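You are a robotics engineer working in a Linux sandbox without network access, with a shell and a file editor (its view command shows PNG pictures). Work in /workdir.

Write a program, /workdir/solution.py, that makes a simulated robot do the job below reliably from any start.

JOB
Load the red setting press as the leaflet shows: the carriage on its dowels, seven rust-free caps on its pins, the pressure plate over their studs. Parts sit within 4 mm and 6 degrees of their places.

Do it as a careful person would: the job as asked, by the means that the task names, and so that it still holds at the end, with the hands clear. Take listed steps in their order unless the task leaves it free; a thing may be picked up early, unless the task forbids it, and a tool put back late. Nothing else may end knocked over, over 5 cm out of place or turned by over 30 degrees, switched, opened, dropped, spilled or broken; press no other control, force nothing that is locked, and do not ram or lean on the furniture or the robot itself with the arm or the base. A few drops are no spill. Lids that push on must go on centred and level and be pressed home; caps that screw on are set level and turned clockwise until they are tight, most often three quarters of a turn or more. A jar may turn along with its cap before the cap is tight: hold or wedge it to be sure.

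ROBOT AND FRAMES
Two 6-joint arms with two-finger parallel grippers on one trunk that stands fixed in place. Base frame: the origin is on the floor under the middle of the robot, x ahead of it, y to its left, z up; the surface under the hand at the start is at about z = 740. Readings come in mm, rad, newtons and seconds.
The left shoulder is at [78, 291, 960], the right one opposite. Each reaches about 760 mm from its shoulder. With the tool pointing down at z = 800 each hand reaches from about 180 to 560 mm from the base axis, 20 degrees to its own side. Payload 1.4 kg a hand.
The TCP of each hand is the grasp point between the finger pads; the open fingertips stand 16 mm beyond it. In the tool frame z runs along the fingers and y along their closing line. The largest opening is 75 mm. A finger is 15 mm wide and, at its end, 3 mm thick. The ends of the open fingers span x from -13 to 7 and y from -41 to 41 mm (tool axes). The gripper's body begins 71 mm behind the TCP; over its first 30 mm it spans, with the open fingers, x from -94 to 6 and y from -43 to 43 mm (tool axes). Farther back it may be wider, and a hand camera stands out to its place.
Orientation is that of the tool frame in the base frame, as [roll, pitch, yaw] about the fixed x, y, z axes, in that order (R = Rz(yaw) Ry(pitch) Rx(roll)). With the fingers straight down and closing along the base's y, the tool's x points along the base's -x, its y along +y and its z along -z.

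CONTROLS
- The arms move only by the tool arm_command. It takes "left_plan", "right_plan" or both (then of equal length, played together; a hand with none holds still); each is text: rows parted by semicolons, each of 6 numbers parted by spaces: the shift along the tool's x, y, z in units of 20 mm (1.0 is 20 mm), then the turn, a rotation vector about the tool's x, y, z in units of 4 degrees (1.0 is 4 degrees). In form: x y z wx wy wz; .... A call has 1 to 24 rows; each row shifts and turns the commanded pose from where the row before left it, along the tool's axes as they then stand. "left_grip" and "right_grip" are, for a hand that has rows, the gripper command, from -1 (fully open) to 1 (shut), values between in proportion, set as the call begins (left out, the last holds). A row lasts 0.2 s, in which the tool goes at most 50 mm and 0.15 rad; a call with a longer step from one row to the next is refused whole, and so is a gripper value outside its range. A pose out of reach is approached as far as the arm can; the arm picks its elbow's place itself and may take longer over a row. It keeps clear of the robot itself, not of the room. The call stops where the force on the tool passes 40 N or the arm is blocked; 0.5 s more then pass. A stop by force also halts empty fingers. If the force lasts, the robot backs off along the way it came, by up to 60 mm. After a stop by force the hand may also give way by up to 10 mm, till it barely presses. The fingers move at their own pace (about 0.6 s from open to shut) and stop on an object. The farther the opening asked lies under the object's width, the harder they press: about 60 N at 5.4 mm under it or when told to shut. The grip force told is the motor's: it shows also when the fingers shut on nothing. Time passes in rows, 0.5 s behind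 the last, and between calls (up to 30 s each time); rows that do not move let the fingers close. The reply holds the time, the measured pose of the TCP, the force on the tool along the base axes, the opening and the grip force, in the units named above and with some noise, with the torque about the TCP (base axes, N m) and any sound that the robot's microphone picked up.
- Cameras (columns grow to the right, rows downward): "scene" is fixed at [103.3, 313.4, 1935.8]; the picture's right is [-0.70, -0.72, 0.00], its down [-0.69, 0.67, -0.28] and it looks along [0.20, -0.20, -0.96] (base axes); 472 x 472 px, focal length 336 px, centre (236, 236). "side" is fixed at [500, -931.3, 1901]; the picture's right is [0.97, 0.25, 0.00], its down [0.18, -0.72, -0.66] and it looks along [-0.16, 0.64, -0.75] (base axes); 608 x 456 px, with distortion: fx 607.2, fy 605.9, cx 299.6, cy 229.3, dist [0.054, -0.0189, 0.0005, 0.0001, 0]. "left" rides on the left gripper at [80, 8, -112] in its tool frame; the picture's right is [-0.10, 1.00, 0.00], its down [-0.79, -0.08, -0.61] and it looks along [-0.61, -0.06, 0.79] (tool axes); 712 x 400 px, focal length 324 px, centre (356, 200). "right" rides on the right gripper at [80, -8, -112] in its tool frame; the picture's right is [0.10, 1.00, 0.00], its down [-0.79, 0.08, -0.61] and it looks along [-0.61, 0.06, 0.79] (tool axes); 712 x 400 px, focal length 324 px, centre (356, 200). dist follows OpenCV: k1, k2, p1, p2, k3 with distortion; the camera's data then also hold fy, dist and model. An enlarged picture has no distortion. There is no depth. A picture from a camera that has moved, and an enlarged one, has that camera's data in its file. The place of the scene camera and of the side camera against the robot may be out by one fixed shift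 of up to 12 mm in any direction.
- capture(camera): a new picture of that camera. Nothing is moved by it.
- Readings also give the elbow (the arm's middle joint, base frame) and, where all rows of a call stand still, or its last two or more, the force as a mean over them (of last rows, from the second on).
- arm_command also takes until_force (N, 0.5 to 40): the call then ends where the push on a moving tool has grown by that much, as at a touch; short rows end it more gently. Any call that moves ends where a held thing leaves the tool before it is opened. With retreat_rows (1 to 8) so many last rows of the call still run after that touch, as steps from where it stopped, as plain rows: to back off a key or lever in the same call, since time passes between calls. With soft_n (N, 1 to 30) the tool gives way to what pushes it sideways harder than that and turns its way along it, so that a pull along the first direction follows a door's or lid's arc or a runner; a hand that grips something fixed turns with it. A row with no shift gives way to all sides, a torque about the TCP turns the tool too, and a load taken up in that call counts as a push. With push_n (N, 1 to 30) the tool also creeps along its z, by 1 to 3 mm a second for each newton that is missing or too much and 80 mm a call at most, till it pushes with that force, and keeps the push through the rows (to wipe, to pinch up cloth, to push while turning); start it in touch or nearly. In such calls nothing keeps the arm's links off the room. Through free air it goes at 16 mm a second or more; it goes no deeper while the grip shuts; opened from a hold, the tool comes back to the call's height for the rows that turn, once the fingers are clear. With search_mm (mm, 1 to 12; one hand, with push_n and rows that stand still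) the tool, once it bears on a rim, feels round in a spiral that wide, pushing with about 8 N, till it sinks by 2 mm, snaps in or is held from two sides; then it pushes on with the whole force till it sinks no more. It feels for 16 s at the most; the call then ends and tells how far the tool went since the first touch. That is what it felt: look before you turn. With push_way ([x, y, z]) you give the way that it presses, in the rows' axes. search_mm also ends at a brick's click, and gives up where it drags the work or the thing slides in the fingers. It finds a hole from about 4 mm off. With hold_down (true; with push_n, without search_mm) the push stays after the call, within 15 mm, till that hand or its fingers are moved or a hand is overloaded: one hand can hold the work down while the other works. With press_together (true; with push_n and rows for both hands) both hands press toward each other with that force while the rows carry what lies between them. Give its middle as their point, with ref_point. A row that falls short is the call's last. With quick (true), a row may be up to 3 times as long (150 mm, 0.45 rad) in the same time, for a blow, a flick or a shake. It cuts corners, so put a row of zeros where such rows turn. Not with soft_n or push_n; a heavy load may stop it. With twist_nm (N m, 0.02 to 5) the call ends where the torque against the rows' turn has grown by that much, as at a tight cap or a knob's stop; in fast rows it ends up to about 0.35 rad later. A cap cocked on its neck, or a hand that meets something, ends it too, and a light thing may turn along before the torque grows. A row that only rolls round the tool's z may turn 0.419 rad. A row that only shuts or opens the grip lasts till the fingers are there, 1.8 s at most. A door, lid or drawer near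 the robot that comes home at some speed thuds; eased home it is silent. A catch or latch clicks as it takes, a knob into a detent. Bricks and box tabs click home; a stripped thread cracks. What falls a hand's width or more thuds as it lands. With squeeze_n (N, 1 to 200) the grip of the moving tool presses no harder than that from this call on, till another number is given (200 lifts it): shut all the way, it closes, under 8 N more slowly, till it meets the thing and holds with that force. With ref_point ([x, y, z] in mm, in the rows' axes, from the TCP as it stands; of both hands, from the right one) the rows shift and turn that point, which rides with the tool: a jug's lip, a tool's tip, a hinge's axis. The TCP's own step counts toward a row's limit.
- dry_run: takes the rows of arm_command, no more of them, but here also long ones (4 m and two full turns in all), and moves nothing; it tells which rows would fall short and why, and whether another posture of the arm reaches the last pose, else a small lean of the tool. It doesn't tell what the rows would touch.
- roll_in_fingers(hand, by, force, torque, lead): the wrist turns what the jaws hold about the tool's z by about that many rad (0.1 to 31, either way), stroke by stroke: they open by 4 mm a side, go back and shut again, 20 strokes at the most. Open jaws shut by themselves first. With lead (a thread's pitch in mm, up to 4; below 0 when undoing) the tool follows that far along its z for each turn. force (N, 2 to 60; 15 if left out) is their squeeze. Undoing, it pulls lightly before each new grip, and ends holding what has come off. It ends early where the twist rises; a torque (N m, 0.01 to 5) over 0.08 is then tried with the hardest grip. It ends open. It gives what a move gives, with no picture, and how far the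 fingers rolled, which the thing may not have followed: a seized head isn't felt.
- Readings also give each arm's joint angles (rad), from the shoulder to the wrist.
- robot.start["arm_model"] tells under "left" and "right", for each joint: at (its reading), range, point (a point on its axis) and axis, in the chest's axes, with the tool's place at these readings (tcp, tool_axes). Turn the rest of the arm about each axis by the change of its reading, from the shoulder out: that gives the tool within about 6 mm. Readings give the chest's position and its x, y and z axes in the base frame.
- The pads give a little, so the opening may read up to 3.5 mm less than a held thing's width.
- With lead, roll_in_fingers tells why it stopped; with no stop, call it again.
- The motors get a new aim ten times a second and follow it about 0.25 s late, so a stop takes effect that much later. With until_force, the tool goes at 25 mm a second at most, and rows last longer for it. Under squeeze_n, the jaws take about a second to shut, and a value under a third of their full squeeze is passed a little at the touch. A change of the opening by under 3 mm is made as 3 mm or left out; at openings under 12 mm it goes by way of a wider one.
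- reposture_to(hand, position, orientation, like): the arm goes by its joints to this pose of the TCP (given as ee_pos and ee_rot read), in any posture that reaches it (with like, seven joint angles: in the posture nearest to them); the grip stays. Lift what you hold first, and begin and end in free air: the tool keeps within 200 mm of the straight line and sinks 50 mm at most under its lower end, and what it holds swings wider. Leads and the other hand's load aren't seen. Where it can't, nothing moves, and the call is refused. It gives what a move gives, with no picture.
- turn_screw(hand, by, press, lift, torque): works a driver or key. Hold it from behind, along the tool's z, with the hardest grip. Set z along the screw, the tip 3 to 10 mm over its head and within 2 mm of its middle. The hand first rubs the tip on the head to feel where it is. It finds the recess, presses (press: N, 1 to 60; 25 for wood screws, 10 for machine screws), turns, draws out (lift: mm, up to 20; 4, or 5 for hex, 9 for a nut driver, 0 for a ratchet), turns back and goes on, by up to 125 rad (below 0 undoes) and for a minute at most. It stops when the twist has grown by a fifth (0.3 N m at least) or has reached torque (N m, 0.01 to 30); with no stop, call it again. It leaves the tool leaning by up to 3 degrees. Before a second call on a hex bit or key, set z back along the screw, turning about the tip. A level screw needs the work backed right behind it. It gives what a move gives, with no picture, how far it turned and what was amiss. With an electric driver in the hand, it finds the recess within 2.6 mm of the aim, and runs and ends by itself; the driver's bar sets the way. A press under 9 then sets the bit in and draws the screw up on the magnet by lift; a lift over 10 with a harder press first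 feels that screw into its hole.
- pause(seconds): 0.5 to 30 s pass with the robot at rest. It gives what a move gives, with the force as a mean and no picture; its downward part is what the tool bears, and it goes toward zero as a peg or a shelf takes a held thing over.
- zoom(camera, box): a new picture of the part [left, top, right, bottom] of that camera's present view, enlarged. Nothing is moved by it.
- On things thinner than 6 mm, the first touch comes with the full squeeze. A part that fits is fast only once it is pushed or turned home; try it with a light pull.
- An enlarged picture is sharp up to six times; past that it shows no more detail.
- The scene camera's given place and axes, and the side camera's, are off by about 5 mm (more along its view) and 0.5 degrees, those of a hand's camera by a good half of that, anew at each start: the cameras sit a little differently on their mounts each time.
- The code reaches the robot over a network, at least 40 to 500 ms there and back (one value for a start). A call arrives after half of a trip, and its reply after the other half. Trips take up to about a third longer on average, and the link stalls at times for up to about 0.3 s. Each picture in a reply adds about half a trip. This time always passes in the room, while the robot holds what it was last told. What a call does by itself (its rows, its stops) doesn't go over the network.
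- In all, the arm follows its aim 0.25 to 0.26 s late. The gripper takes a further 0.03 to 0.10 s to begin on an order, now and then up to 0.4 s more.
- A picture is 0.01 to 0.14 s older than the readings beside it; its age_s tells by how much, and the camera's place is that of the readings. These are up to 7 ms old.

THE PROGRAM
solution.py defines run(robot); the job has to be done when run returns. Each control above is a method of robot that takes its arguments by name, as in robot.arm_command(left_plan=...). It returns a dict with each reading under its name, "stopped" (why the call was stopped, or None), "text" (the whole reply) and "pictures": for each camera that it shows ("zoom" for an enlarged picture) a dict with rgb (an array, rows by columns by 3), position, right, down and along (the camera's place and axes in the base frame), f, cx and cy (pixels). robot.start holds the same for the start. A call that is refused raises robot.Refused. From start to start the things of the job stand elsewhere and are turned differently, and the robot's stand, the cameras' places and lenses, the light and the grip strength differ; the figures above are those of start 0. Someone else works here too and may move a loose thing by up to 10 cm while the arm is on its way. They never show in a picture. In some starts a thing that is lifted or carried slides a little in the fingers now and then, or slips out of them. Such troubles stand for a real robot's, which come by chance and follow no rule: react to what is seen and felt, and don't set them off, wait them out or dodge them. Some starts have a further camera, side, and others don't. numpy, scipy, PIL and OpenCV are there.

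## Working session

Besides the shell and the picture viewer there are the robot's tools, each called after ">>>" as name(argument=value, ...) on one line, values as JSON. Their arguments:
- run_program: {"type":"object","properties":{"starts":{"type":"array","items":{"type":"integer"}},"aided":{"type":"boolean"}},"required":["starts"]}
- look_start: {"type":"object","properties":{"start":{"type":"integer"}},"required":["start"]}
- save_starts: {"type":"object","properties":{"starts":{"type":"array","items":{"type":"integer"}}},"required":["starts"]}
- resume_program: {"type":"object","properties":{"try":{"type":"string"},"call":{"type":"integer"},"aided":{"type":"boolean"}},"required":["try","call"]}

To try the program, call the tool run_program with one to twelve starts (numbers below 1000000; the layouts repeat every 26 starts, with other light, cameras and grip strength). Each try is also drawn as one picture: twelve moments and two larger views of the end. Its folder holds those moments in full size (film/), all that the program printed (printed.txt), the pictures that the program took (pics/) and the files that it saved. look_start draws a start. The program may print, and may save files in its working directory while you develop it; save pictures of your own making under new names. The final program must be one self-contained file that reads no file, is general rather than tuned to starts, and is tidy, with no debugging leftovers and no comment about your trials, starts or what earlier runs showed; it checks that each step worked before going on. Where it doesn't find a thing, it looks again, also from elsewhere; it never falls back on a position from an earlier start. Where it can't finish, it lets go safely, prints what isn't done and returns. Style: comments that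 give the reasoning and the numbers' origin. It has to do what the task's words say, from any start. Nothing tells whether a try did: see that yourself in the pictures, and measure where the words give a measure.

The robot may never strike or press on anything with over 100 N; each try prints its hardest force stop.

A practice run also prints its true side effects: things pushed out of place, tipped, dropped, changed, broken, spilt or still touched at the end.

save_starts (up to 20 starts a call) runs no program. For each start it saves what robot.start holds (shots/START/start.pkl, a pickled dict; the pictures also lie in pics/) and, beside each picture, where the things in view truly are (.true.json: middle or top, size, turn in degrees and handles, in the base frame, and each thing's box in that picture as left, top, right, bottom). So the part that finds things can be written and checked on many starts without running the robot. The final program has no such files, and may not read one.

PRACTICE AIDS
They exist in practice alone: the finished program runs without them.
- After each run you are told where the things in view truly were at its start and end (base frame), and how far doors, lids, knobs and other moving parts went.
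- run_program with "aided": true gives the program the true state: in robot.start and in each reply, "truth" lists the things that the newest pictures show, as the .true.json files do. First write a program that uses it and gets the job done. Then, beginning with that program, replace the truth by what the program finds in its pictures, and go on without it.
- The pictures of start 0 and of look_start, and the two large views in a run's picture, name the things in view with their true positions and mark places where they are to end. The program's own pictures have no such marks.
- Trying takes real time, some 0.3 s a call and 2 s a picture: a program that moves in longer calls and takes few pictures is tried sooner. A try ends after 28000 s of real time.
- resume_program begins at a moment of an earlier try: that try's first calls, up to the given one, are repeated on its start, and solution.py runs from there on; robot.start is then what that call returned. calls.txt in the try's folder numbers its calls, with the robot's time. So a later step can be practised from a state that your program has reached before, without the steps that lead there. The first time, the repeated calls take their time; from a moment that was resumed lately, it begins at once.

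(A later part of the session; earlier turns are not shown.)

```bash
cd /workdir; cat src/g_*.py
```

```text
# ======================================================================================
# Planning: how much room a pose has, free ways between poses, and holds.
# ======================================================================================
AMPLE, TIGHT = 30.0, 1.0        # more clearance than the one makes no difference, less than the other will not do
LOOSE_TOP = TRAY_FLOOR + CAP_TOP
LIFT = 100.0                    # takes a thing's underside over all loose things


class Room:
    """Obstacles, given as (shape, pose)."""

    def __init__(self, obstacles):
        self.groups = []
        for shape, T in obstacles:
            boxes = [apply(T, solid.points) for solid in shape.solids]
            self.groups.append((inv(T), shape.solids, np.min([b.min(0) for b in boxes], 0),
                                np.max([b.max(0) for b in boxes], 0)))

    def clearance(self, balls):
        """The least distance from the obstacles for each set of balls (sets x balls x 4)."""
        return self.each(balls[..., :3].reshape(-1, 3), balls[..., 3].ravel()).reshape(balls.shape[:2]).min(1)

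    def each(self, P, r=0.0):
        least, r = np.full(len(P), AMPLE), r + np.zeros(len(P))
        close = lambda Q, reach, low, high: np.flatnonzero(
            (np.abs(Q - (low + high) / 2) < (high - low) / 2 + reach[:, None] + AMPLE).all(1))
        for back, solids, low, high in self.groups:
            i = close(P, r, low, high)
            local, reach = apply(back, P[i]), r[i]
            for solid in solids if len(i) else ():
                j = close(local, reach, solid.low, solid.high)
                least[i[j]] = np.minimum(least[i[j]], solid.distance(local[j]) - reach[j])
        return least


def placed(poses, balls):
    poses = np.asarray(poses)
    P = balls[:, :3] @ poses[:, :3, :3].transpose(0, 2, 1) + poses[:, None, :3, 3]
    return np.concatenate([P, np.broadcast_to(balls[:, 3:], (*P.shape[:2], 1))], 2)


def slack(arm, T):
    """How far (rad) the joints are from their stops, and from a straight or a tightly folded elbow.  The range
    binds the readings; the stops themselves bind the true angles, which are known to 3 degrees."""
    read, true = arm.readings_for(T), inverse(arm.hand, T)
    low, high = np.minimum(read, true - 3 * DEG), np.maximum(read, true + 3 * DEG)
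    return np.minimum(np.minimum(low - JOINT_LOW, JOINT_HIGH - high).min(-1),
                      np.minimum(read[..., 2] - FOREARM_BEND - 0.2, 2.65 - read[..., 2]))


def clearance(arm, room, poses, balls):
    """For each tool pose, the room that the arm has with these balls on its tool."""
    hand, (_, points, axes) = placed(poses, balls), forward(arm.hand, inverse(arm.hand, poses))
    # The robot keeps its hand 40 mm off the middle line of the upper arm.
    off, along = hand[..., :3] - points[:, 1:2], unit(points[:, 2:3] - points[:, 1:2])
    off -= np.clip((off * along).sum(2, keepdims=True), 0, UPPER_ARM) * along
    own = (np.linalg.norm(off, axis=2) - hand[..., 3]).min(1) - 45
    return np.minimum(own, room.clearance(np.concatenate([hand, link_balls(points, axes)], 1)))


def polar(arm, T):
    v = T[:3, 3] - ARM_BASE[arm.hand]
    azimuth = math.atan2(v[1], v[0])
    return np.array([azimuth, math.hypot(v[0], v[1]), T[2, 3]]), rot_z(-azimuth) @ T[:3, :3]


def from_polar(arm, c, R):
    x, y, _ = ARM_BASE[arm.hand]
    return pose((x + c[1] * math.cos(c[0]), y + c[1] * math.sin(c[0]), c[2]), rot_z(c[0]) @ R)


def sweep(arm, A, B):
    """Poses from A to B, 25 mm or 0.1 rad apart, on an arc about the arm's base."""
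    (a, Ra), (b, Rb) = polar(arm, A), polar(arm, B)
    swing, spin = abs(b[0] - a[0]), turn_vector(Rb @ Ra.T)
    length = math.hypot(swing * max(a[1], b[1]), *(b - a)[1:])
    n = math.ceil(max(length / 25, (np.linalg.norm(spin) + swing) / 0.1, 0.5))
    return [from_polar(arm, a + s * (b - a), turn(s * spin) @ Ra) for s in np.arange(1, n + 1) / n]


def find_way(arm, room, balls, A, B, margin=14.0):
    """Poses from A to B that keep the margin (less near an end that has less itself), or None.
    Two trees grow from the ends toward random poses till they meet; then corners are cut."""
    ends = np.array([A[:3, 3], B[:3, 3]])
    tight = clearance(arm, room, [A, B], balls) - 1.5
    stiff = min(0.03, slack(arm, A) - 0.02, slack(arm, B) - 0.02)

    def leg(start, end):
        """The free part of the sweep, and whether that is all of it."""
        poses = sweep(arm, start, end)
        away = np.linalg.norm(np.array(poses)[:, None, :3, 3] - ends, axis=2)
        free = clearance(arm, room, poses, balls) >= np.minimum(margin, (tight + 0.1 * away).min(1))
        n = np.argmin(np.r_[free & (slack(arm, poses) >= stiff), False])
        return poses[:n], n == len(poses)

    def grow(tree, T):
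        """A tree is a list of ways from its root; the one that ends nearest to T is carried on toward it."""
        way = min(tree, key=lambda w: np.linalg.norm(offset(w[-1], T) * (1, 1, 1, 150, 150, 150)))
        poses, whole = leg(way[-1], T)
        tree += [way + poses[:n] for n in {len(poses) // 2, len(poses)} if n]
        return way + poses, whole

    (a, Ra), (b, Rb) = polar(arm, A), polar(arm, B)
    random, trees, T = np.random.default_rng(0), ([[A]], [[B]]), B
    for n in range(600):
        out, _ = grow(trees[n % 2], T)
        back, met = grow(trees[1 - n % 2], out[-1])
        if met:
            way = (out + back[-2::-1])[::1 - 2 * (n % 2)]
            for _ in range(min(25, 5 * n)):
                i, j = sorted(random.integers(len(way), size=2))
                poses, whole = leg(way[i], way[j])
                if whole and len(poses) < j - i:
                    way[i + 1:j + 1] = poses
            return way[1:]
        s = random.choice([0, 1, random.random()])
        R = Ra if random.random() > s else Rb
        R = rot_z(random.random() * math.atan2(R[0, 1], R[1, 1]) + random.normal(0, 0.15)) @ R
        if not arm.load and random.random() < 0.4:
            R = R @ turn([0, random.uniform(-0.6, 0.6), 0])
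        T = from_polar(arm, a + s * (b - a) + random.random() * random.uniform((-0.4, -260, -40), (0.4, 100, 220)), R)
    return None


PINCH = np.array([-1.0, 0.0, 10.0])       # a line through this point crosses the fingertip fully at any tilt
HEADINGS = np.arange(36) * 10 * DEG
SYMMETRY = {"cap": 36, "plate": 6, "carriage": 1}       # how many of the headings' turns leave a thing the same


def crowding(room):
    """A cost for having only so many mm of room: 1 at 8 mm, 8 at 2 mm, too much under TIGHT."""
    return np.where(room < TIGHT, np.inf, np.exp((8 - np.maximum(room, 0)) / 2.9))


def pose_costs(arm, room, poses, balls, lift, leeway=0.0):
    """What each tool pose costs, from which the hand is to go straight up by lift, or which it comes down to."""
    ease = np.minimum(slack(arm, poses), slack(arm, shifted(poses, lift * UP))) + 0.03 * leeway
    least = np.where(ease > 0.01, AMPLE, 0.0)
    for rise in np.linspace(0, lift, 3):
        i = np.flatnonzero(least >= TIGHT)
        if len(i):
            least[i] = np.minimum(least[i], clearance(arm, room, shifted(poses[i], rise * UP), balls) + leeway)
    tilt = np.arctan2(-poses[:, 2, 0], -poses[:, 2, 2])        # a moderate forward tilt shows the camera the most
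    return crowding(least) + 3 * np.exp(-np.maximum(ease, 0) / 0.15) + ((tilt - 20 * DEG) / (35 * DEG)) ** 2


def end_hold(floor, R):
    """A hold on an upright round part, with the fingertips down to the height floor."""
    lowest = min((R @ (np.array([x, 0, FINGER[0, 0]]) - PINCH))[2] for x in (6, FINGER[0, 1]))
    return pose((floor - lowest) * UP - R @ PINCH, R)


def side_hold(height, depth, R):
    """A hold across a cap's side, with the fingertips' leading corner at that height and depth beyond its axis."""
    inward = unit(R[:, 2] * (1, 1, 0))
    corner = max((R @ (x, 0, FINGER[0, 0]) for x in (6, FINGER[0, 1])), key=lambda p: p @ inward)
    return pose(height * UP + depth * inward - corner, R)


class Holds:
    """All the holds of one sort on a round part: tool poses in the thing's frame, as an array by variant, tilt and
    heading.  A variant is a cost (for being less firm) and a function that makes the pose from the tool's axes."""

    def __init__(self, kind, width, opening, variants, tilts=range(-45, 91, 5)):
        self.kind, self.width, self.opening = kind, width, opening
        self.size = (len(variants), len(tilts), len(HEADINGS))
        self.poses = np.array([make(tool_axes(h, t * DEG)) for _, make in variants for t in tilts for h in HEADINGS])
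        self.cost = np.array([cost for cost, _ in variants])[:, None, None]
        self.balls = hand_balls(opening)

    def gripped(self, gap):
        """The pads give by up to 3.5 mm, and the stud has a groove."""
        return -5.5 < gap - self.width < 2.5

    def at(self, arm, room, T, lift=LIFT):
        """What each hold costs on a thing at the pose T, which the open fingers have to pass on their way down."""
        poses, own = T @ self.poses, Room([(SHAPES[self.kind], T)])
        cost = pose_costs(arm, room, poses, self.balls, lift)
        i = np.flatnonzero(np.isfinite(cost))
        for rise in (0, 10, 20) if len(i) and (self.kind == "carriage" or lean_of(T) > 12 * DEG) else ():
            cost[i] += crowding(own.clearance(placed(shifted(poses[i], rise * UP), self.balls)) + 2) / 6
        return cost.reshape(self.size)

    def any_turn(self, cost):
        """The costs at a place where the thing may be set down in any of its equal turns."""
        n = SYMMETRY[self.kind]
        return np.min([np.roll(cost, k * 36 // n, -1) for k in range(n)], 0)


def end_holds(kind, width, opening, *floors):
    return Holds(kind, width, opening, [(1.5 * n, functools.partial(end_hold, z)) for n, z in enumerate(floors)])


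def side_holds(cost, height, depth):
    width = 2 * math.sqrt(CAP_RADIUS ** 2 - min(depth, 0) ** 2)
    return Holds("cap", width, 47.0, [(cost, functools.partial(side_hold, height, depth))],
                 [*range(-150, -29, 6), *range(30, 151, 6)])


# A cap is held by its stud, the carriage by its centre pin, the plate by its knob.
HOLDS = {"cap": end_holds("cap", 2 * STUD_RADIUS, 24.0, CAP_SHOULDER + 1.5),
         "carriage": end_holds("carriage", 27.4, 39.0, 17.0, 25.0),
         "plate": end_holds("plate", 29.6, 44.0, 15.0, 24.0)}
# A fallen cap is also held by its side: at its middle, or near its open end if it is far off.  Where it has rolled
# against something, the fingertips stop short of its axis; at 7 mm short, a friction of 0.4 still holds it.
SIDE_HOLDS = [side_holds(*sort) for sort in ((0, CAP_MIDDLE, 10), (2, CAP_MIDDLE, 5), (4, 14, 7), (6, CAP_MIDDLE, 0),
                                             (8, 10, 2), (12, CAP_MIDDLE, -7))]
HOOK = hand_balls(0)[hand_balls(0)[:, 2] < -10]       # the shut gripper, less the tips that go into a hole


def best_hook(arm, room, plate):
    """The roomiest tool pose with the lowest corner of the shut fingertips in a hole of the plate, and its room.
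    That corner goes to 1.5 mm over the table, which leaves 5 mm of the hole's wall to pull on."""
    poses, tip = [], np.array(box_points((FINGER[0, 1], 6), (-3, 3), (16,)))
    azimuth, holes = polar(arm, plate)[0][0], apply(plate, np.c_[PINS[1:], np.full(6, 1.5)])
    for swing, tilt, roll in itertools.product(range(-60, 61, 5), range(20, 56, 2), range(-30, 31, 10)):
        R = tool_axes(azimuth + swing * DEG, tilt * DEG) @ rot_z(roll * DEG)
        corner = min(tip @ R.T, key=lambda p: p[2])
        poses += [T for T in (pose(hole - corner, R) for hole in holes) if slack(arm, T) > 0.05]
    free = [c for i in range(0, len(poses), 500) for c in clearance(arm, room, poses[i:i + 500], HOOK)]
    return max(zip(free, poses), key=lambda option: option[0], default=(-np.inf, None))


def slides(arm, room, plate, hook):
    """Straight pulls from a hook that keep arm and plate clear: the tool's last pose, and the plate's."""
    for way in ring_points((0, 0), [(1, 0)], 24):
        middle = plate[:3, 3]
        for length in range(10, 181, 10):
            T = shifted(hook, length * way)
            tip = np.r_[apply(T, (0, 0, 16))[:2], middle[2]]
            if (tip - middle) @ way < 15:
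                break                                    # that would be a push, which goes astray
            middle = tip + 50 * unit(middle - tip)       # the plate trails behind its hole
            rim = ring_points(middle, [(68 + 6, middle[2] + 10)])
            if (slack(arm, T) < 0.03 or clearance(arm, room, [T], HOOK)[0] < 0 or room.each(rim).min() < 0
                    or room.each(rim - 20 * UP).max() > 0):
                break
            if length % 30 == 0:
                yield T, pose(middle, plate[:3, :3])
```

```bash
cd /workdir; cat src/h_*.py
```

```text
# ======================================================================================
# The world: what is known of the things, and how it is brought up to date from pictures.
# ======================================================================================
def turned(degrees, T=np.eye(4)):
    return [flat(0, 0, 0, a * DEG) @ T for a in degrees]


def tipped(degrees):
    """A cap that leans by so much, resting on the origin."""
    R = turn([0, degrees * DEG, 0])
    points = thing_balls(SHAPES["cap"])[:, :3] @ R.T
    return pose(-points[points[:, 2] < points[:, 2].min() + 0.5].mean(0), R)


# For each kind, largest first: how many there are, the least half width, and the search's step and stances.
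KINDS = {"tray": (1, 68.0, 8.0, turned(range(0, 180, 6))), "carriage": (1, 68.0, 6.0, turned(np.arange(0, 60, 7.5))),
         "plate": (1, 68.0, 6.0, turned(range(0, 60, 10))), "cap": (8, CAP_RADIUS, 3.0, turned([0]))}
LYING = turned(range(0, 360, 30), tipped(90))
# A cap that has slipped out may come to lie, or to lean on something.
FALLEN = turned([0]) + [T for lean, step in ((22, 45), (45, 24), (68, 15), (90, 12), (110, 15))
                        for T in turned(range(0, 360, step), tipped(lean))]
# A right fit has 0.65 to 0.9 of its outline on edges (bright caps on the grey table least), a wrong one under 0.5;
# the tray's ribs, though, can pass for nearly 0.8 of a cap that is free to lie in any way.
ABSENT, MATCH, LIKELY, SURE, CERTAIN = 0.5, 0.56, 0.62, 0.73, 0.8


class Thing(Frame):
    def __init__(self, belief, kind, T):
        super().__init__(belief, T, np.zeros(6))
        self.kind, self.shape, self.balls = kind, SHAPES[kind], thing_balls(SHAPES[kind])
        self.seated = self.missed = False
        self.score, self.votes, self.tried = 0.0, {}, []        # its best fit, its colours, holds that failed

    def points(self):
        return apply(self.world(), self.balls[:, :3])

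    def middle(self):
        points = self.points()
        return (points.min(0) + points.max(0)) / 2

    def colour(self):
        return max(self.votes, key=self.votes.get, default=None)

    def fallen(self):
        return self.kind == "cap" and lean_of(self.world()) > 12 * DEG

    def spread(self, shift, yaw, height=0.4, lean=0.1):
        """Standard deviations for a thing that rests on something level; a standing cap has no yaw."""
        if self.fallen():
            return sigma(shift, max(height, shift / 3), max(lean, yaw / 2), yaw)
        return sigma(shift, height, lean, 0 if self.kind == "cap" else yaw)

    def doubt(self, spread):
        self.belief.P[self.index, self.index] += np.square(spread)


def cap_colour(picture, X, blockers):
    """The colour of a cap's side, and how many pixels' worth of it shows."""
    profile = [(18.6, 18), (18.6, 28), (18.6, 38), (18.6, 48), (17.3, 55), (13.5, 60.6)]
    P = ring_points((0, 0), profile, 24)
    normals = unit(P - np.minimum(P[:, 2:], 47) * UP) @ X[:3, :3].T
    Q = apply(X, P)
    Q = Q[((unit(Q) * normals).sum(1) < -0.3) & picture.shows(Q) & unhidden(Q, blockers)]
    if len(Q) < 8:
        return None, 0
    u = picture.pixels(Q).astype(int)
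    r, g, b = np.median(picture.image[u[:, 1], u[:, 0]], 0) + 1
    # Blue to green is about 1.8 for blue caps, 1.0 for bright ones and 0.75 for the others, which are darker too.
    # Red to green is 1.7 for rust and 1.0 for olive; it is asked last, as bright caps mirror the press.
    colour = "blue" if b > 1.4 * g else "bright" if b / g + g / 400 > 1.1 else "rusty" if r > 1.36 * g else "olive"
    return colour, len(Q) * picture.f / X[2, 3]


class World:
    def __init__(self, robot):
        self.robot, self.belief, self.things, self.press = robot, Belief(), [], None
        self.lost = []                                                # what has vanished, and from where
        self.arms = [Arm(robot, hand, self.belief) for hand in HANDS]
        self.probe = Frame(self.belief, np.eye(4), np.zeros(6))       # stands in for a thing that is sought
        self.cameras = {name: Frame(self.belief, camera_pose(data), sigma(9, 12, 0.6, 0.6))
                        for name, data in robot.start["pictures"].items() if name not in HANDS}

    def capture(self, name):
        return Picture(self.robot.capture(camera=name)["pictures"][name], self.cameras[name])

    def zoom(self, name, point, span):
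        """An enlarged picture of a fixed camera, about span mm high, round a point."""
        data, camera = self.robot.start["pictures"][name], self.cameras[name]
        Q, size = apply(inv(camera.world()), point), np.array(data["rgb"].shape[1::-1])
        half = size / 2 * np.clip(span * data["f"] / Q[2] / size[1], 0.1, 1)
        middle = np.clip((data["cx"], data["cy"]) + data["f"] * Q[:2] / Q[2], half, size - half)
        box = [int(v) for v in np.r_[middle - half, middle + half]]
        return Picture(self.robot.zoom(camera=name, box=box)["pictures"]["zoom"], camera)

    def blockers(self, C, but=None):
        """All that may hide something from a camera at the pose C; the two grippers come last."""
        view = inv(C)
        found = [(t.shape, view @ t.world(), 1.0) for t in self.things if t is not but]
        found += [(SHAPES["bench"], view @ self.press.world(), -2.0), (SHAPES["trunk"], view, 0.0)]
        return found + [(gripper_shape(round(arm.gap)), view @ arm.tool(), 2.5) for arm in self.arms]

    def try_at(self, picture, kind, T, spread, blockers):
        self.probe.put(T, spread)
        return fit(picture, SHAPES[kind], *self.belief.predict(picture.camera, self.probe), blockers)

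    def add(self, kind, T, spread, picture, outline, blockers):
        """A new thing that rests as T does, as far as spread says, but at the place and yaw of an outline."""
        d = offset(T, picture.camera.world() @ outline.X)
        thing = Thing(self.belief, kind, nudge(T, d * (spread > sigma(0, 2, 1, 0))))
        thing.doubt(spread)
        self.accept(picture, thing, outline, blockers)
        self.things.append(thing)
        return thing

    def find_press(self, whole, name=None):
        """The press is the largest red thing whose edges fit; name is that of a camera that can enlarge it."""
        r, g, b = whole.image.transpose(2, 0, 1)
        red = (r > 1.3 * np.maximum(g, b) + 10) & (g - b < 0.25 * (r - g))        # pale red too, but no orange
        red = cv2.morphologyEx(red.astype(np.uint8), cv2.MORPH_CLOSE, np.ones((5, 5)))
        _, _, stats, middles = cv2.connectedComponentsWithStats(red)
        C, steps = whole.camera.world(), np.arange(-120, 121, 6.0)
        for i in 1 + np.argsort(-stats[1:, cv2.CC_STAT_AREA])[:3]:
            # The red's middle lies about 130 mm behind the press's origin, and as high over it.
            ray = C[:3, :3] @ np.r_[(middles[i] - whole.centre) / whole.f, 1]
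            point = C[:3, 3] + ray * (TABLE + 130 - C[2, 3]) / min(ray[2], -0.2)
            picture = self.zoom(name, point, 800) if name else whole
            around, guesses = np.array([(point[0] + x, point[1] + y, TABLE) for x in steps for y in steps]), []
            for stance in turned(range(-90, 91, 5)):       # it opens toward the robot
                guesses += scan(picture, SHAPES["press"], around - 130 * stance[:3, 0], 6, [stance], 1)
            fits = [(self.try_at(picture, "press", T, sigma(6, 1, 0.2, 2.5), []), T)
                    for _, T in sorted(guesses, key=lambda guess: -guess[0])[:4]]
            best, T = max(fits, key=lambda f: f[0].score if f[0] else 0, default=(None, None))
            if best and best.score > LIKELY and best.share > 0.25:
                self.press = self.add("press", T, sigma(30, 0, 0, 10), picture, best, [])
                return True
        return False

    def table(self, step):
        """A grid over the table's top, less what the leaflet and the bench's other things cover."""
        grid = np.stack(np.meshgrid(np.arange(-222, 400, step), np.arange(-540, 645, step), [0.0]), -1).reshape(-1, 3)
        return apply(self.press.world(), grid[Room([(SHAPES["bench"], np.eye(4))]).each(grid + 10 * UP) > 9])

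    def free(self, kind, places):
        """Those places (raised to the tray's floor for a cap in it) where the known things leave this kind room."""
        places, others = places.copy(), []
        for thing in self.things:
            if {thing.kind, kind} != {"tray", "cap"}:
                others += [] if thing.arm else [(thing.shape, thing.world())]
            elif kind == "cap":
                inside = (np.abs(apply(inv(thing.world()), places)[:, :2]) < TRAY_HALF).all(1)
                places[inside, 2] = TABLE + TRAY_FLOOR
        return places[Room(others).each(places + 4 * UP, 0.6 * KINDS[kind][1]) > 0]

    def floors(self, places):
        """The places, raised onto what is low enough to fall on: the tray, the press's floor, the carriage."""
        room = Room([(t.shape, t.world()) for t in self.things if not t.arm])
        for _ in range(11):
            places = places + 4 * (room.each(places + 2 * UP) < 0)[:, None] * UP
        return places[room.each(places + 2 * UP) >= 0]

    def tiles(self, name, places, span=430.0):
        """Enlarged pictures of a fixed camera that together show all these places."""
        view = inv(self.cameras[name].world())
        Q = apply(view, places)
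        u, step = Q[:, :2] / Q[:, 2:], 0.68 * span / np.median(Q[:, 2])
        count = np.ceil(np.ptp(u, axis=0) / step + 1e-6)
        cell = np.minimum((u - u.min(0)) / (np.ptp(u, axis=0) + 1e-6) * count, count - 1).astype(int)
        for c in np.unique(cell, axis=0):
            mine = (cell == c).all(1)
            middle = np.r_[(u[mine].min(0) + u[mine].max(0)) / 2, 1] * Q[mine, 2].mean()
            yield self.zoom(name, apply(inv(view), middle) + 25 * UP, span)

    def accept(self, picture, thing, outline, blockers):
        self.belief.measure(picture.camera, thing, outline)
        thing.score, thing.missed = max(thing.score, outline.score), False
        if thing.kind == "cap" and not (thing.arm or thing.seated):
            colour, weight = cap_colour(picture, outline.X, blockers)
            if colour:
                thing.votes[colour] = thing.votes.get(colour, 0) + weight

    def match(self, picture, thing, blockers):
        """A known thing's best outline, and the spread by which it must have moved to be there (or None).
        The wide search is for what may have slid in the fingers, or come to rest askew on its seat."""
        X, known = self.belief.predict(picture.camera, thing)
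        if thing is self.press:
            return fit(picture, thing.shape, X, known, blockers), None
        axes = np.kron(np.eye(2), (inv(thing.arm.tool()) @ picture.camera.world() if thing.arm
                                   else picture.camera.world())[:3, :3])
        within = lambda spread: fit(picture, thing.shape, X, known + axes.T @ np.diag(spread ** 2) @ axes, blockers)
        moved = sigma(2, 2, 2, 2) if thing.arm else thing.spread(3, 2)
        best = within(moved / 2)
        if best and (thing.arm and best.merit < 0.9 * thing.score or thing.seated and best.score < MATCH):
            wide = sigma(7, 7, 7, 7) if thing.arm else thing.spread(3, 3, 6, 5)
            other = within(wide)
            if other and other.merit > best.merit + 0.07:
                best, moved = other, wide
        d = offset(X, best.X) if best else np.zeros(6)
        return best, moved if d @ np.linalg.solve(known, d) > 20 else None

    def observe(self, picture):
        """Measures the known things in a picture and returns the outlines of those that were seen.
        A loose thing that should have shown plainly, but does not, is forgotten."""
        seen, camera = {}, picture.camera
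        # What the hand holds comes first as it hides the rest, then the large things, which tell the camera's pose.
        for thing in sorted(self.things, key=lambda t: (not t.arm, -len(t.shape.points))):
            if thing.kind == "tray" and camera.arm:
                continue        # from close by, its ribs pass for its rim
            blockers = self.blockers(camera.world(), thing)
            outline, moved = self.match(picture, thing, blockers)
            if outline and outline.score > MATCH and outline.surprise < 30 and outline.share > 0.12:
                if moved is not None:
                    thing.doubt(moved)
                self.accept(picture, thing, outline, blockers)
                seen[thing] = outline
            elif outline and outline.score < ABSENT and outline.share > 0.5:
                thing.missed = True
                if not (thing is self.press or thing.seated or thing.arm):
                    self.forget(thing)
        return seen

    def forget(self, thing):
        self.things.remove(thing)
        self.lost.append((thing.kind, thing.colour(), np.r_[thing.middle()[:2], TABLE]))

    def lacks(self, kind):
        return sum(t.kind == kind and t.score > LIKELY for t in self.things) < KINDS[kind][0]

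    def loose(self, kind, colour):
        return [t for t in self.things if t.kind == kind and t.colour() == colour and not t.seated]

    def in_view(self, picture, step):
        """The places on the table that a picture shows; those of a hand's camera only up to 480 mm away."""
        places = self.table(step)
        Q = apply(inv(picture.camera.world()), places)
        return places[picture.shows(Q, 0) & (Q[:, 2] < (480 if picture.camera.arm else np.inf))]

    def unhidden(self, picture, places, height):
        C = picture.camera.world()
        return places[unhidden(apply(inv(C), places + height * UP), self.blockers(C))]

    def discover(self, picture, kind):
        """Adds the standing things of a kind that a picture shows and that are not known yet."""
        count, _, step, stances = KINDS[kind]
        places = self.free(kind, self.in_view(picture, step))
        if kind == "cap":
            places = self.unhidden(picture, places, 55)
        spread = sigma(step, 0.5, 0.1, 0 if kind == "cap" else 3)
        for _, T in scan(picture, SHAPES[kind], places, step, stances, 2 + count):
            blockers = self.blockers(picture.camera.world())
            # The carriage's pins look the same every 60 degrees; only its rim tells how it is turned.
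            fits = [(self.try_at(picture, kind, T @ Z, spread, blockers), T @ Z)
                    for Z in turned(range(0, 360, 60) if kind == "carriage" else [0])]
            best, T = max(fits, key=lambda f: f[0].score if f[0] else 0)
            if best and best.score > (LIKELY if kind == "cap" else SURE) and best.share > 0.55:
                place = np.r_[(picture.camera.world() @ best.X)[:2, 3], TABLE]
                if len(self.free(kind, place[None])):
                    self.add(kind, T, spread * (4, 4, 1, 1, 1, 3), picture, best, blockers)
                    if count == 1:
                        return

    def discover_fallen(self, picture, raised):
        """Adds the best match for a cap that lies or leans: on the table, or (raised) on another thing."""
        places = self.floors(self.in_view(picture, 4.0))
        places = self.unhidden(picture, places[(places[:, 2] > TABLE + 1) == raised], 25)
        spread, blockers, fits = sigma(4, 6, 7, 6), self.blockers(picture.camera.world()), []
        others = Room([(t.shape, t.world()) for t in self.things])
        for _, T in scan(picture, SHAPES["cap"], places, 4.0, FALLEN, 10 if raised else 3):
            outline = self.try_at(picture, "cap", T, spread, blockers)
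            if outline and outline.score > (CERTAIN if raised else SURE) and outline.share > 0.55:
                if others.each(apply(picture.camera.world() @ outline.X, [CAP_MIDDLE * UP]))[0] > 6:
                    fits.append((outline, T))
        if fits:
            best, T = max(fits, key=lambda f: f[0].score)
            self.add("cap", T, spread * (4, 4, 1, 1, 1, 3), picture, best, blockers)

    def seek(self, pictures, wanted=None):
        """Seeks the kinds that are not all known.  A wanted cap (kind, colour) is also sought on its side."""
        cap_wanted = lambda: wanted and wanted[0] == "cap" and (self.lacks("cap") or not self.loose(*wanted))
        for kind, picture in itertools.product(KINDS, pictures):
            if (self.lacks(kind) or kind == "cap" and cap_wanted()) and not (kind == "tray" and picture.camera.arm):
                self.discover(picture, kind)
        for raised, picture in itertools.product((False, True), pictures):
            if cap_wanted():
                self.discover_fallen(picture, raised)

    def survey(self, name, wanted=None):
        """Looks over the whole table with a fixed camera."""
        self.observe(self.zoom(name, self.press.middle(), 600))
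        pictures = list(self.tiles(name, self.table(20.0)))
        for picture in pictures:
            self.observe(picture)
        self.seek(pictures, wanted)

    def room(self, arm, but=None, cover=False):
        """The obstacles for an arm; with cover, also all the room that a loose thing could have been moved to."""
        extra, k = Shape(1), -np.sign(ARM_BASE[arm.hand][1])
        extra.block(box_points((-350, 125), (k * 235, k * 700), (870, 1300)))        # the other arm, parked
        extra.block(box_points((-118, 159), (-460, 460), (782, 888)))                # the robot keeps off its board
        obstacles = [(t.shape, t.world()) for t in self.things if t is not but and not t.arm]
        if cover:
            extra.block(apply(self.press.world(), box_points((-228, 468), (-548, 652), (0, LOOSE_TOP))))
        return Room(obstacles + [(SHAPES["bench"], self.press.world()), (SHAPES["trunk"], np.eye(4)),
                                 (extra, np.eye(4))])
```

```bash
cd /workdir; sed -n 1,260p src/i_*.py
```

```text
# ======================================================================================
# Getting about and looking round.
# ======================================================================================
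PARKED = 135 * DEG        # swung back this far, an arm neither hides the table nor is in the other's way


def in_sight(C, points, blockers):
    """Which points a hand's camera at the pose C shows; its picture spans 1.1 by 0.62 times the depth each way."""
    Q = apply(inv(C), points)
    return (np.abs(Q[:, :2]) < Q[:, 2:] * (1.05, 0.58)).all(1) & unhidden(Q, blockers)


class Scout:
    def __init__(self, robot):
        self.world, self.active, self.calibrated = World(robot), None, []

    def balls(self, arm):
        balls = hand_balls(arm.gap)
        return np.vstack([balls, placed([arm.load.T], arm.load.balls)[0]]) if arm.load else balls

    def approach(self, arm, T, **options):
        stopped = arm.go(T, **options)
        if stopped:
            raise Trouble(f"the hand was stopped ({stopped})")

    def rise(self, arm, by):
        self.approach(arm, shifted(arm.tool(), by * UP), within=3.0)

    def travel(self, arm, T):
        """Goes to T above all loose things, since any of them may have been moved meanwhile."""
        balls = placed([arm.tool()], self.balls(arm))[0]
        low = TABLE + LOOSE_TOP + 10 - (balls[:, 2] - balls[:, 3]).min()
        if low > 5:
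            self.rise(arm, low)
        way = find_way(arm, self.world.room(arm, cover=True), self.balls(arm), arm.tool(), T)
        if way is None:
            raise Trouble("there is no free way")
        stopped = arm.follow(way, pace=30.0)
        if stopped:
            raise Trouble(f"the arm was stopped on its way ({stopped})")
        self.approach(arm, T, within=2.0)

    def drawn_in(self, arm, azimuth=None):
        """So high and so near to its base, the hand can swing all round; without an azimuth it is parked."""
        azimuth = PARKED * np.sign(ARM_BASE[arm.hand][1]) if azimuth is None else azimuth
        return from_polar(arm, (azimuth, 240, 1000), tool_axes(0, 10 * DEG))

    def swing(self, arm, azimuth=None):
        first = self.drawn_in(arm, polar(arm, arm.tool())[0][0])
        stopped = arm.follow(sweep(arm, arm.tool(), first) + sweep(arm, first, self.drawn_in(arm, azimuth)), pace=40.0)
        if stopped:
            raise Trouble(f"the arm was stopped on its way ({stopped})")

    def begin(self):
        """Clears the fixed cameras' view, then finds the press and what stands round it."""
        world = self.world
        for arm in world.arms:
            self.swing(arm)
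        if not any(world.find_press(world.capture(name), name) for name in world.cameras):
            for arm in world.arms:
                for azimuth in (-45, 0, 45):
                    if not world.press:
                        self.swing(arm, azimuth * DEG)
                        world.find_press(arm.picture())
                self.swing(arm)
        if not world.press:
            raise Trouble("the press is not to be seen")
        for name in world.cameras:
            if any(world.lacks(kind) for kind in KINDS):
                world.survey(name)

    def use(self, arm):
        """Only one arm is out at a time."""
        if self.active and self.active is not arm:
            self.travel(self.active, self.drawn_in(self.active))
        self.active = arm
        if arm and arm not in self.calibrated:
            self.calibrate(arm)

    def calibrate(self, arm):
        """The fingers tell where the camera sits on the hand, and the press tells the joints' errors."""
        belief, press, sightings = self.world.belief, self.world.press, 0
        azimuth = polar(arm, press.world())[0][0]
        for radius, swing, tilt in ((290, 0, 25), (330, 0.25, 5), (260, -0.15, 15), (310, 0.1, 35)):
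            swing *= np.sign(azimuth)
            self.travel(arm, from_polar(arm, (azimuth - swing, radius, 1000), tool_axes(2 * swing, tilt * DEG)))
            picture = arm.picture()
            outline = fit(picture, gripper_shape(round(arm.gap, 1)), *belief.predict(arm.camera, arm.fingers), [])
            if outline and outline.score > MATCH:
                belief.measure(arm.camera, arm.fingers, outline)
            sightings += press in self.world.observe(picture)
            if sightings == 2:
                self.calibrated.append(arm)
                return
        raise Trouble(f"the {arm.hand} hand's camera does not show the press")

    def look(self, arm, wanted=None):
        """Measures what the hand's camera shows, and keeps an eye out for what is missing."""
        picture = arm.picture()
        seen = self.world.observe(picture)
        self.world.seek([picture], wanted)
        return seen

    def viewpoints(self, arm, points, but=None):
        """Free tool poses from which the hand's camera sees the points, best first."""
        middle, poses, costs = points.mean(0), [], []
        azimuth = polar(arm, pose(middle))[0][0]
        for distance, tilt, swing in itertools.product((210, 250, 300, 370, 450), range(-25, 51, 15),
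                                                       range(-100, 101, 20)):
            R = tool_axes(azimuth + swing * DEG, tilt * DEG)
            # 22 degrees ahead of the tool's z lies the part of the picture that the fingers leave free.
            sight = R @ (-math.sin(22 * DEG), 0, math.cos(22 * DEG))
            T = pose(middle - distance * sight - R @ arm.camera.T[:3, 3], R)
            if slack(arm, T) > 0.08:
                poses.append(T)
                costs.append(distance / 100 + abs(swing) / 80 + abs(tilt - 15) / 40)
        if not poses:
            return []
        room, ranked = clearance(arm, self.world.room(arm, cover=True), poses, self.balls(arm)), []
        for T, cost, free in zip(poses, costs, room):
            if free > 14:
                C = T @ arm.camera.T
                ranked.append((cost + 6 * (1 - in_sight(C, points, self.world.blockers(C, but)[:-2]).mean()), T))
        return [T for _, T in sorted(ranked, key=lambda r: r[0])]

    def inspect(self, arm, thing):
        """Has a hand's camera measure a thing from close by, from up to three sides."""
        self.use(arm)
        views = self.viewpoints(arm, thing.points()[::5], thing)
        for _ in range(3):
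            if not views or thing not in self.world.things:
                break
            first = views[0]
            views = [T for T in views if np.linalg.norm(((T - first) @ arm.camera.T)[:3, 3]) > 90]
            with contextlib.suppress(Trouble):
                self.travel(arm, first)
                if thing in self.look(arm):
                    return True
        return False

    def trace(self):
        """Looks round where things have vanished, since what is not known cannot be kept clear of."""
        world = self.world
        while world.lost and self.active:
            kind, colour, place = world.lost.pop()
            for T in self.viewpoints(self.active, place + ring_points((0, 0), [(110, 30)]))[:1] * world.lacks(kind):
                self.travel(self.active, T)
                self.look(self.active, (kind, colour))

    def find(self, kind, colour):
        """The loose things of a kind and colour.  If none is known, the fixed cameras look again,
        then the hands go over the table, first where the scene camera cannot see."""
        world = self.world
        self.trace()
        for name in world.cameras:
            if not world.loose(kind, colour):
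                self.use(None)
                world.survey(name, (kind, colour))
        places = world.free(kind, world.table(25.0)) + 30 * UP
        C = world.cameras["scene"].world()
        reach = np.array([np.linalg.norm(places[:, :2] - base[:2], axis=1) for base in ARM_BASE.values()])
        urgency = 1000 * ~unhidden(apply(inv(C), places), world.blockers(C)) - reach.min(0)
        left = reach.min(0) < 800
        while not world.loose(kind, colour) and left.any():
            i = np.flatnonzero(left)[urgency[left].argmax()]
            arm, apart = world.arms[reach[:, i].argmin()], np.linalg.norm(places - places[i], axis=1)
            views = self.viewpoints(arm, places[left & (apart < 90)])
            left &= apart > (30 if views else 90)
            if views:
                self.use(arm)
                self.travel(arm, views[0])
                self.look(arm, (kind, colour))
                # A place is done when it has been seen from near, with room round it for a whole thing.
                C = arm.camera.world()
                Q = apply(inv(C), places)
                left &= ~(unhidden(Q, world.blockers(C)) & (np.abs(Q[:, :2]) < Q[:, 2:] * (0.85, 0.45)).all(1)
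                          & (Q[:, 2] < 400))
        return world.loose(kind, colour)


# ======================================================================================
# The job.
# ======================================================================================
class Seat:
    """Where a thing is to go: a pose on another thing, how far above it their parts begin to overlap,
    and from how high it has to come straight down."""

    def __init__(self, base, T, depth=0.0, lift=LIFT):
        self.base, self.T, self.depth, self.lift, self.thing = base, T, depth, lift, None

    def world(self):
        return self.base.world() @ self.T

    def moved(self, X):
        return Seat(self.base, self.T @ X)

    def bears(self, thing):
        """The job allows 4 mm and 6 degrees; a quarter of that is left for the error of measuring."""
        X = inv(self.world()) @ thing.world()
        yaw = 0 if thing.kind == "cap" else wrap(yaw_of(X), 2 * math.pi / SYMMETRY[thing.kind])
        return (np.linalg.norm(X[:2, 3]) < 3 and abs(X[2, 3]) < 3
                and max(lean_of(X), abs(yaw)) < 4.5 * DEG)


Plan = collections.namedtuple("Plan", "cost arm holds hold goal")


class Job(Scout):
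    # ---------------------------------------------------------------- planning a transfer
    def plan(self, thing, seat):
        """The arm and the hold to take a thing with, and where to: its seat, or a free spot from which another
        hold or the other arm gets it there.  A fallen cap may first have to be laid where it can be stood up."""
        ends, arms, start = HOLDS[thing.kind], self.world.arms, thing.world()
        rooms = [self.world.room(arm, thing) for arm in arms]
        costs = lambda holds, T, lift=LIFT: np.array([holds.at(arm, room, T, lift) for arm, room in zip(arms, rooms)])
        takes, plans = {}, [Plan(np.inf, None, None, None, None)]
        for holds in [ends] * (lean_of(start) < 95 * DEG) + SIDE_HOLDS * thing.fallen():
            take = costs(holds, start) + holds.cost
            for arm, T in thing.tried:
                # A hold that has failed, and those within 25 degrees of it, give way to others.
                alike = ((start @ holds.poses)[:, :3, :3] * T[:3, :3]).sum((1, 2)) > 1 + 2 * math.cos(25 * DEG)
                take[arms.index(arm)] += 6 * alike.reshape(holds.size)
            if np.isfinite(take).any():
                takes[holds] = take
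        takes = dict(sorted(takes.items(), key=lambda item: (item[0] is not ends, item[1].min()))[:3])

        def consider(goal, there, onward):
            """there: the end holds' costs at the goal; onward: what is left to pay from there."""
            for holds in takes if np.isfinite(onward) else ():
                if holds is ends or goal is not seat:
                    total = takes[holds] + holds.any_turn(there if holds is ends else costs(holds, goal.world()))
                    i, j = divmod(int(total.argmin()), len(holds.poses))
                    plans.append(Plan(total.min() + onward, arms[i], holds, holds.poses[j], goal))

        best = lambda: min(plans, key=lambda plan: plan.cost)
        leave = ends.any_turn(costs(ends, seat.world(), seat.lift))
        consider(seat, leave, 0)
        for spot in self.spots(thing) if takes and best().cost > 14 else ():
            there, detour = costs(ends, spot.world()), 5 + np.linalg.norm((spot.world() - start)[:3, 3]) / 200
            for k in range(36 // SYMMETRY[thing.kind]):
                rolled = np.roll(there, -k, -1)
                onward = (rolled + ends.cost + leave).min() + detour
                consider(spot.moved(flat(0, 0, 0, HEADINGS[k])), rolled, onward)
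            for Z in LYING if thing.fallen() and best().cost > onward + 20 else ():
                lying = costs(ends, spot.world() @ Z)
                consider(spot.moved(Z), lying, (lying + ends.cost + ends.any_turn(there)).min() + onward + 15)
        return best()

    def spots(self, thing):
        """Free spots on the table, well apart: the nearest, and those in easy reach of both arms, or of one."""
        world, half = self.world, 40.0 if thing.fallen() else KINDS[thing.kind][1]
        places, C = world.table(15.0), world.cameras["scene"].world()
        # Where the scene camera cannot see, there may stand something that is not known.
        fixed = [(shape, X, 0.0) for shape, X, _ in world.blockers(C)
                 if shape in (SHAPES["press"], SHAPES["trunk"])]
        blind = places[~unhidden(apply(inv(C), places + 40 * UP), fixed)]
        others = Room([(t.shape, t.world()) for t in world.things if t is not thing and not t.arm]
                      + [(SHAPES["trunk"], flat(0, 0, -60))])
```

```bash
cd /workdir; sed -n 261,510p src/i_*.py
```

```text
        inside = (np.abs(apply(inv(world.press.world()), places)[:, :2] - (-18, 52)) < np.array([198, 588]) - half)
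        places = places[inside.all(1) & (others.each(places + 4 * UP, half) > 22)
                        & (cdist(places, blind).min(1, initial=np.inf) > half + 15)]
        spots, (left, right) = [], ARM_BASE.values()
        for centres, easy in ([([thing.middle()], 0)] + [([left, right], 380)] * 4
                              + [([base], easy) for base in (left, right) for easy in (260, 400, 520)]):
            if len(places):
                best = places[np.abs(cdist(places[:, :2], np.array(centres)[:, :2]) - easy).max(1).argmin()]
                spots.append(Seat(world.press, inv(world.press.world()) @ flat(*best)))
                places = places[np.linalg.norm(places - best, axis=1) > 60]
        return spots

    def best_turn(self, arm, seat, count):
        """The cost and the turn, of so many, that suit best for setting down the load as it is held now."""
        turns = np.array(turned(np.arange(count) * 360 / count))
        cost = pose_costs(arm, self.world.room(arm), seat.world() @ turns @ inv(arm.load.T), arm.holds.balls,
                          seat.lift, leeway=1.0)
        return cost.min(), turns[cost.argmin()]

    # ---------------------------------------------------------------- taking
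    def descend(self, arm, thing, hold, balls):
        """Brings the tool to a pose in a thing's frame from above, aiming anew from each picture."""
        goal = lambda rise: shifted(thing.world() @ hold, rise * UP)
        there, tips = placed([goal(0)], balls)[0], apply(goal(0), (6, 0, 16))[2]
        over = thing.points()[:, 2].max() + 8 - tips
        entry = max(TABLE + LOOSE_TOP + 10 - (there[:, 2] - there[:, 3]).min(), over + 4)
        self.travel(arm, goal(entry))
        seen = False
        for rise in [entry] + [over] * bool(over < entry - 20) + [0.0]:
            if rise == 0 and not seen:
                raise Trouble(f"the {thing.kind} does not show before the fingers")
            self.approach(arm, goal(rise), within=2.0, until_force=TOUCH)
            seen |= thing in self.look(arm)
            if thing not in self.world.things:
                raise Trouble(f"the {thing.kind} is not where it was")
            if clearance(arm, self.world.room(arm, thing), [goal(0)], balls)[0] < -1:
                raise Trouble(f"something has come too near to the {thing.kind}")
            self.approach(arm, goal(rise), within=1.5 if rise else 1.0)

    def take(self, arm, thing, holds, hold):
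        arm.open(holds.opening)
        self.descend(arm, thing, hold, holds.balls)
        if arm.open(0) or not holds.gripped(arm.gap):
            arm.open(min(OPEN, max(holds.opening, arm.gap + 9)))
            raise Trouble(f"the fingers did not close on the {thing.kind} as they should")
        T = inv(arm.tool()) @ thing.world()
        T[1, 3] -= apply(T, apply(hold, PINCH))[1]        # the fingers centre it
        thing.put(T, sigma(1.5, 1.5, 1.5, 1.5), arm)
        arm.load, arm.holds, thing.seated = thing, holds, False
        arm.loosen(0.0)

    def check_load(self, arm):
        """Measures how the load sits in the fingers, where it may have slid."""
        thing = arm.load
        thing.doubt(sigma(0.3, 0.3, 0.3, 0.3))
        if not arm.holds.gripped(arm.gap):
            raise Trouble(f"the {thing.kind} has slipped out")
        if thing not in self.look(arm):
            raise Trouble(f"the {thing.kind} does not show in the fingers")

    def draw_near(self, plate):
        """A plate that no hold reaches is hooked by a hole and slid over the table to where one does."""
        world, holds = self.world, HOLDS["plate"]
        rooms = {arm: world.room(arm, plate) for arm in world.arms}
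        arm = max(world.arms, key=lambda arm: best_hook(arm, rooms[arm], plate.world())[0])
        if not self.inspect(arm, plate):
            raise Trouble("the plate is not where it was")
        rooms = {arm: world.room(arm, plate) for arm in world.arms}
        free, hook = best_hook(arm, rooms[arm], plate.world())
        pulls = list(slides(arm, rooms[arm], plate.world(), hook)) if free > 0 else []
        if not pulls:
            raise Trouble("the plate is out of reach")
        # The slide is not exact, so it goes to where there are many good holds.
        merits = [sum(np.exp(-(holds.at(a, rooms[a], P, LIFT) + holds.cost) / 5).sum() for a in rooms) for _, P in pulls]
        end, P = pulls[int(np.argmax(merits))]
        pull = (end - hook)[:3, 3]
        arm.open(0)
        self.descend(arm, plate, inv(plate.world()) @ hook, HOOK)
        plate.T = P
        world.forget(plate)
        arm.follow([shifted(arm.tool(), pull)], pace=5.0, until_force=25)
        arm.follow([shifted(arm.tool(), -5 * unit(pull))])       # off the hole's wall
        self.rise(arm, LIFT)

    # ---------------------------------------------------------------- setting down
    def lower(self, arm, seat, goal):
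        """Lowers the load to 1.5 mm over its seat, aiming anew from each picture; False if it catches."""
        for rise in [seat.depth + 6] + [10.0] * (seat.depth > 30) + [1.5]:
            if arm.go(goal(rise), within=2.0, until_force=TOUCH):
                return False
            for _ in range(3):
                self.check_load(arm)
                miss = offset(arm.tool(), goal(rise))
                if rise < seat.depth and np.linalg.norm(miss * (1, 1, 0.5, 40, 40, 40)) > 4:
                    return False        # it has been pushed round in the fingers
                # The dowels and the studs leave 2 mm of play; the pins' cones guide a cap.
                if arm.go(goal(rise), within=0.55 if seat.depth and rise < 30 else 1.5):
                    return False
                if np.linalg.norm(miss[:2]) < 1.5:
                    break
        return True

    def set_down(self, arm, seat):
        thing = arm.load
        for attempt in range(3):
            cost, Z = self.best_turn(arm, seat, SYMMETRY[thing.kind])
            if not np.isfinite(cost):
                raise Trouble(f"the {thing.kind} cannot be set down there as it is held")
            goal = lambda rise: shifted(seat.world() @ Z @ inv(thing.T), rise * UP)
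            self.travel(arm, goal(seat.lift))
            self.check_load(arm)
            if np.linalg.norm(offset(arm.tool(), goal(seat.lift))[:3]) > 5 and attempt < 2:
                continue        # it has slid, so the hand's room has to be checked again
            if self.lower(arm, seat, goal):
                return self.release(arm, seat)
            if seat.depth and attempt:
                # Aiming by sight has failed before: feel for the way in, with a light push.
                arm.wait(push_n=8, search_mm=4, push_way=[float(v) for v in -arm.tool()[2, :3]])
            self.check_load(arm)
            if seat.bears(thing):
                return self.release(arm, seat)
            self.rise(arm, (goal(seat.lift) - arm.tool())[2, 3])
        raise Trouble(f"the {thing.kind} does not go onto its seat")

    def release(self, arm, seat):
        thing, T = arm.load, arm.load.world()
        arm.open(arm.holds.opening)
        thing.put(T if seat.depth or lean_of(T) > 25 * DEG else flat(*T[:2, 3], TABLE, yaw_of(T)),
                  thing.spread(1.5, 1.5, 1.5, 1))
        arm.load, seat.thing, thing.seated, thing.tried = None, thing, seat.depth > 0, []
        arm.loosen(0.0)
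        self.look(arm)
        self.rise(arm, thing.points()[:, 2].max() + 25 - apply(arm.tool(), (6, 0, 16))[2])

    def let_go(self):
        """Empties the hand after a failed step.  What it still holds is stood on a free spot, by touch."""
        arm = self.active
        if not (arm and arm.load):
            return
        thing = arm.load
        arm.open(0)
        if arm.gap < 5:
            self.world.forget(thing)
            arm.load = None
            return
        spots = [spot.moved(Z) for spot in self.spots(thing) for Z in turned([0]) + LYING * thing.fallen()]
        options = [(*self.best_turn(arm, spot, 36), spot) for spot in spots]
        cost, Z, spot = min(options, key=lambda option: option[0], default=(np.inf, None, None))
        if not np.isfinite(cost):
            raise Trouble(f"there is no spot to put the {thing.kind} down")
        goal = lambda rise: shifted(spot.world() @ Z @ inv(thing.T), rise * UP)
        self.travel(arm, goal(LIFT))
        self.look(arm)
        arm.follow([goal(-4)], pace=5.0, until_force=TOUCH)
        self.release(arm, spot)

    # ---------------------------------------------------------------- the steps
    def bring(self, things, seat):
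        """Takes the handiest of these things to its seat, or a step nearer to it."""
        thing, plan = min(((thing, self.plan(thing, seat)) for thing in things),
                          key=lambda pair: pair[1].cost + 30 * max(0, SURE - pair[0].score))
        colour = thing.colour()
        if not self.inspect(plan.arm or min(self.world.arms, key=lambda arm: polar(arm, thing.world())[0][1]), thing):
            if thing in self.world.things and not thing.seated:
                self.world.forget(thing)
            raise Trouble(f"the {thing.kind} is not where it was")
        if thing.colour() != colour:
            raise Trouble("from close by the cap has another colour")
        _, arm, holds, hold, goal = self.plan(thing, seat)
        if not arm:
            if thing.kind != "plate" or thing.seated:
                raise Trouble(f"there is no hold for the {thing.kind}")
            return self.draw_near(thing)
        thing.tried.append((arm, thing.world() @ hold))
        self.use(arm)
        self.take(arm, thing, holds, hold)
        seat.thing = None
        self.rise(arm, LIFT)
        self.check_load(arm)
        self.set_down(arm, goal)

    def fill(self, seat, kind, colour=None):
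        """Puts a thing on a seat and sees that it sits there; whatever fails is looked at and tried anew."""
        reason = f"the {kind} does not sit right"
        for _ in range(16):
            try:
                self.let_go()
                if seat.thing and not self.inspect(self.active, seat.thing):
                    self.world.forget(seat.thing)
                    seat.thing = None
                if seat.thing and seat.bears(seat.thing):
                    return
                things = [seat.thing] if seat.thing else self.find(kind, colour)
                if not things:
                    reason = f"no such {kind} is to be seen"
                    break
                self.bring(things, seat)
            except Trouble as trouble:
                reason = str(trouble)
        raise Trouble(reason)

    def load_press(self, todo):
        """The leaflet's steps in their order; each is struck off todo when it is done."""
        self.begin()
        bed = Seat(self.world.press, pose((0, 0, BED)), DOWEL_TOP - BED)
        self.fill(bed, "carriage")
        todo.pop(0)
        carriage, pins = bed.thing, {}
        for pin, colour in CAPS:
            # From 92 mm up, a cap passes over those that are seated.
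            pins[pin] = Seat(carriage, pose((*PINS[pin], COLLAR)), PIN_TOP - COLLAR, 92.0)
            self.fill(pins[pin], "cap", colour)
            todo.pop(0)
        for pin, colour in CAPS:
            if pins[pin].thing.missed or not pins[pin].bears(pins[pin].thing):
                self.fill(pins[pin], "cap", colour)
        # The caps have play on their pins, so the plate is aimed at their studs as they stand.
        ring = np.array(PINS[1:])
        studs = np.array([apply(inv(carriage.world()) @ pins[pin].thing.world(), CAP_TOP * UP) for pin in range(1, 7)])
        yaw = (ring[:, 0] * studs[:, 1] - ring[:, 1] * studs[:, 0]).sum() / (ring ** 2).sum()
        self.fill(Seat(carriage, flat(*studs.mean(0)[:2], COLLAR + CAP_SHOULDER, yaw), CAP_TOP - CAP_SHOULDER, 40.0),
                  "plate")
        todo.pop(0)


# The leaflet: blue in the middle, then olive on the front pin and every other one, then bright between them.
CAPS = [(0, "blue"), (1, "olive"), (5, "olive"), (3, "olive"), (6, "bright"), (2, "bright"), (4, "bright")]


def run(robot):
    job = Job(robot)
    todo = ["the carriage"] + [f"the {colour} cap of pin {pin}" for pin, colour in CAPS] + ["the pressure plate"]
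    try:
        job.load_press(todo)
    except Trouble as trouble:
        print(f"Stopped: {trouble}. Not in place: {', '.join(todo)}.")
    try:
        job.let_go()
        job.use(None)
    except Trouble as trouble:
        print(f"The {job.active.hand} hand is not parked: {trouble}.")
    if not todo:
        print("The press is loaded.")
```

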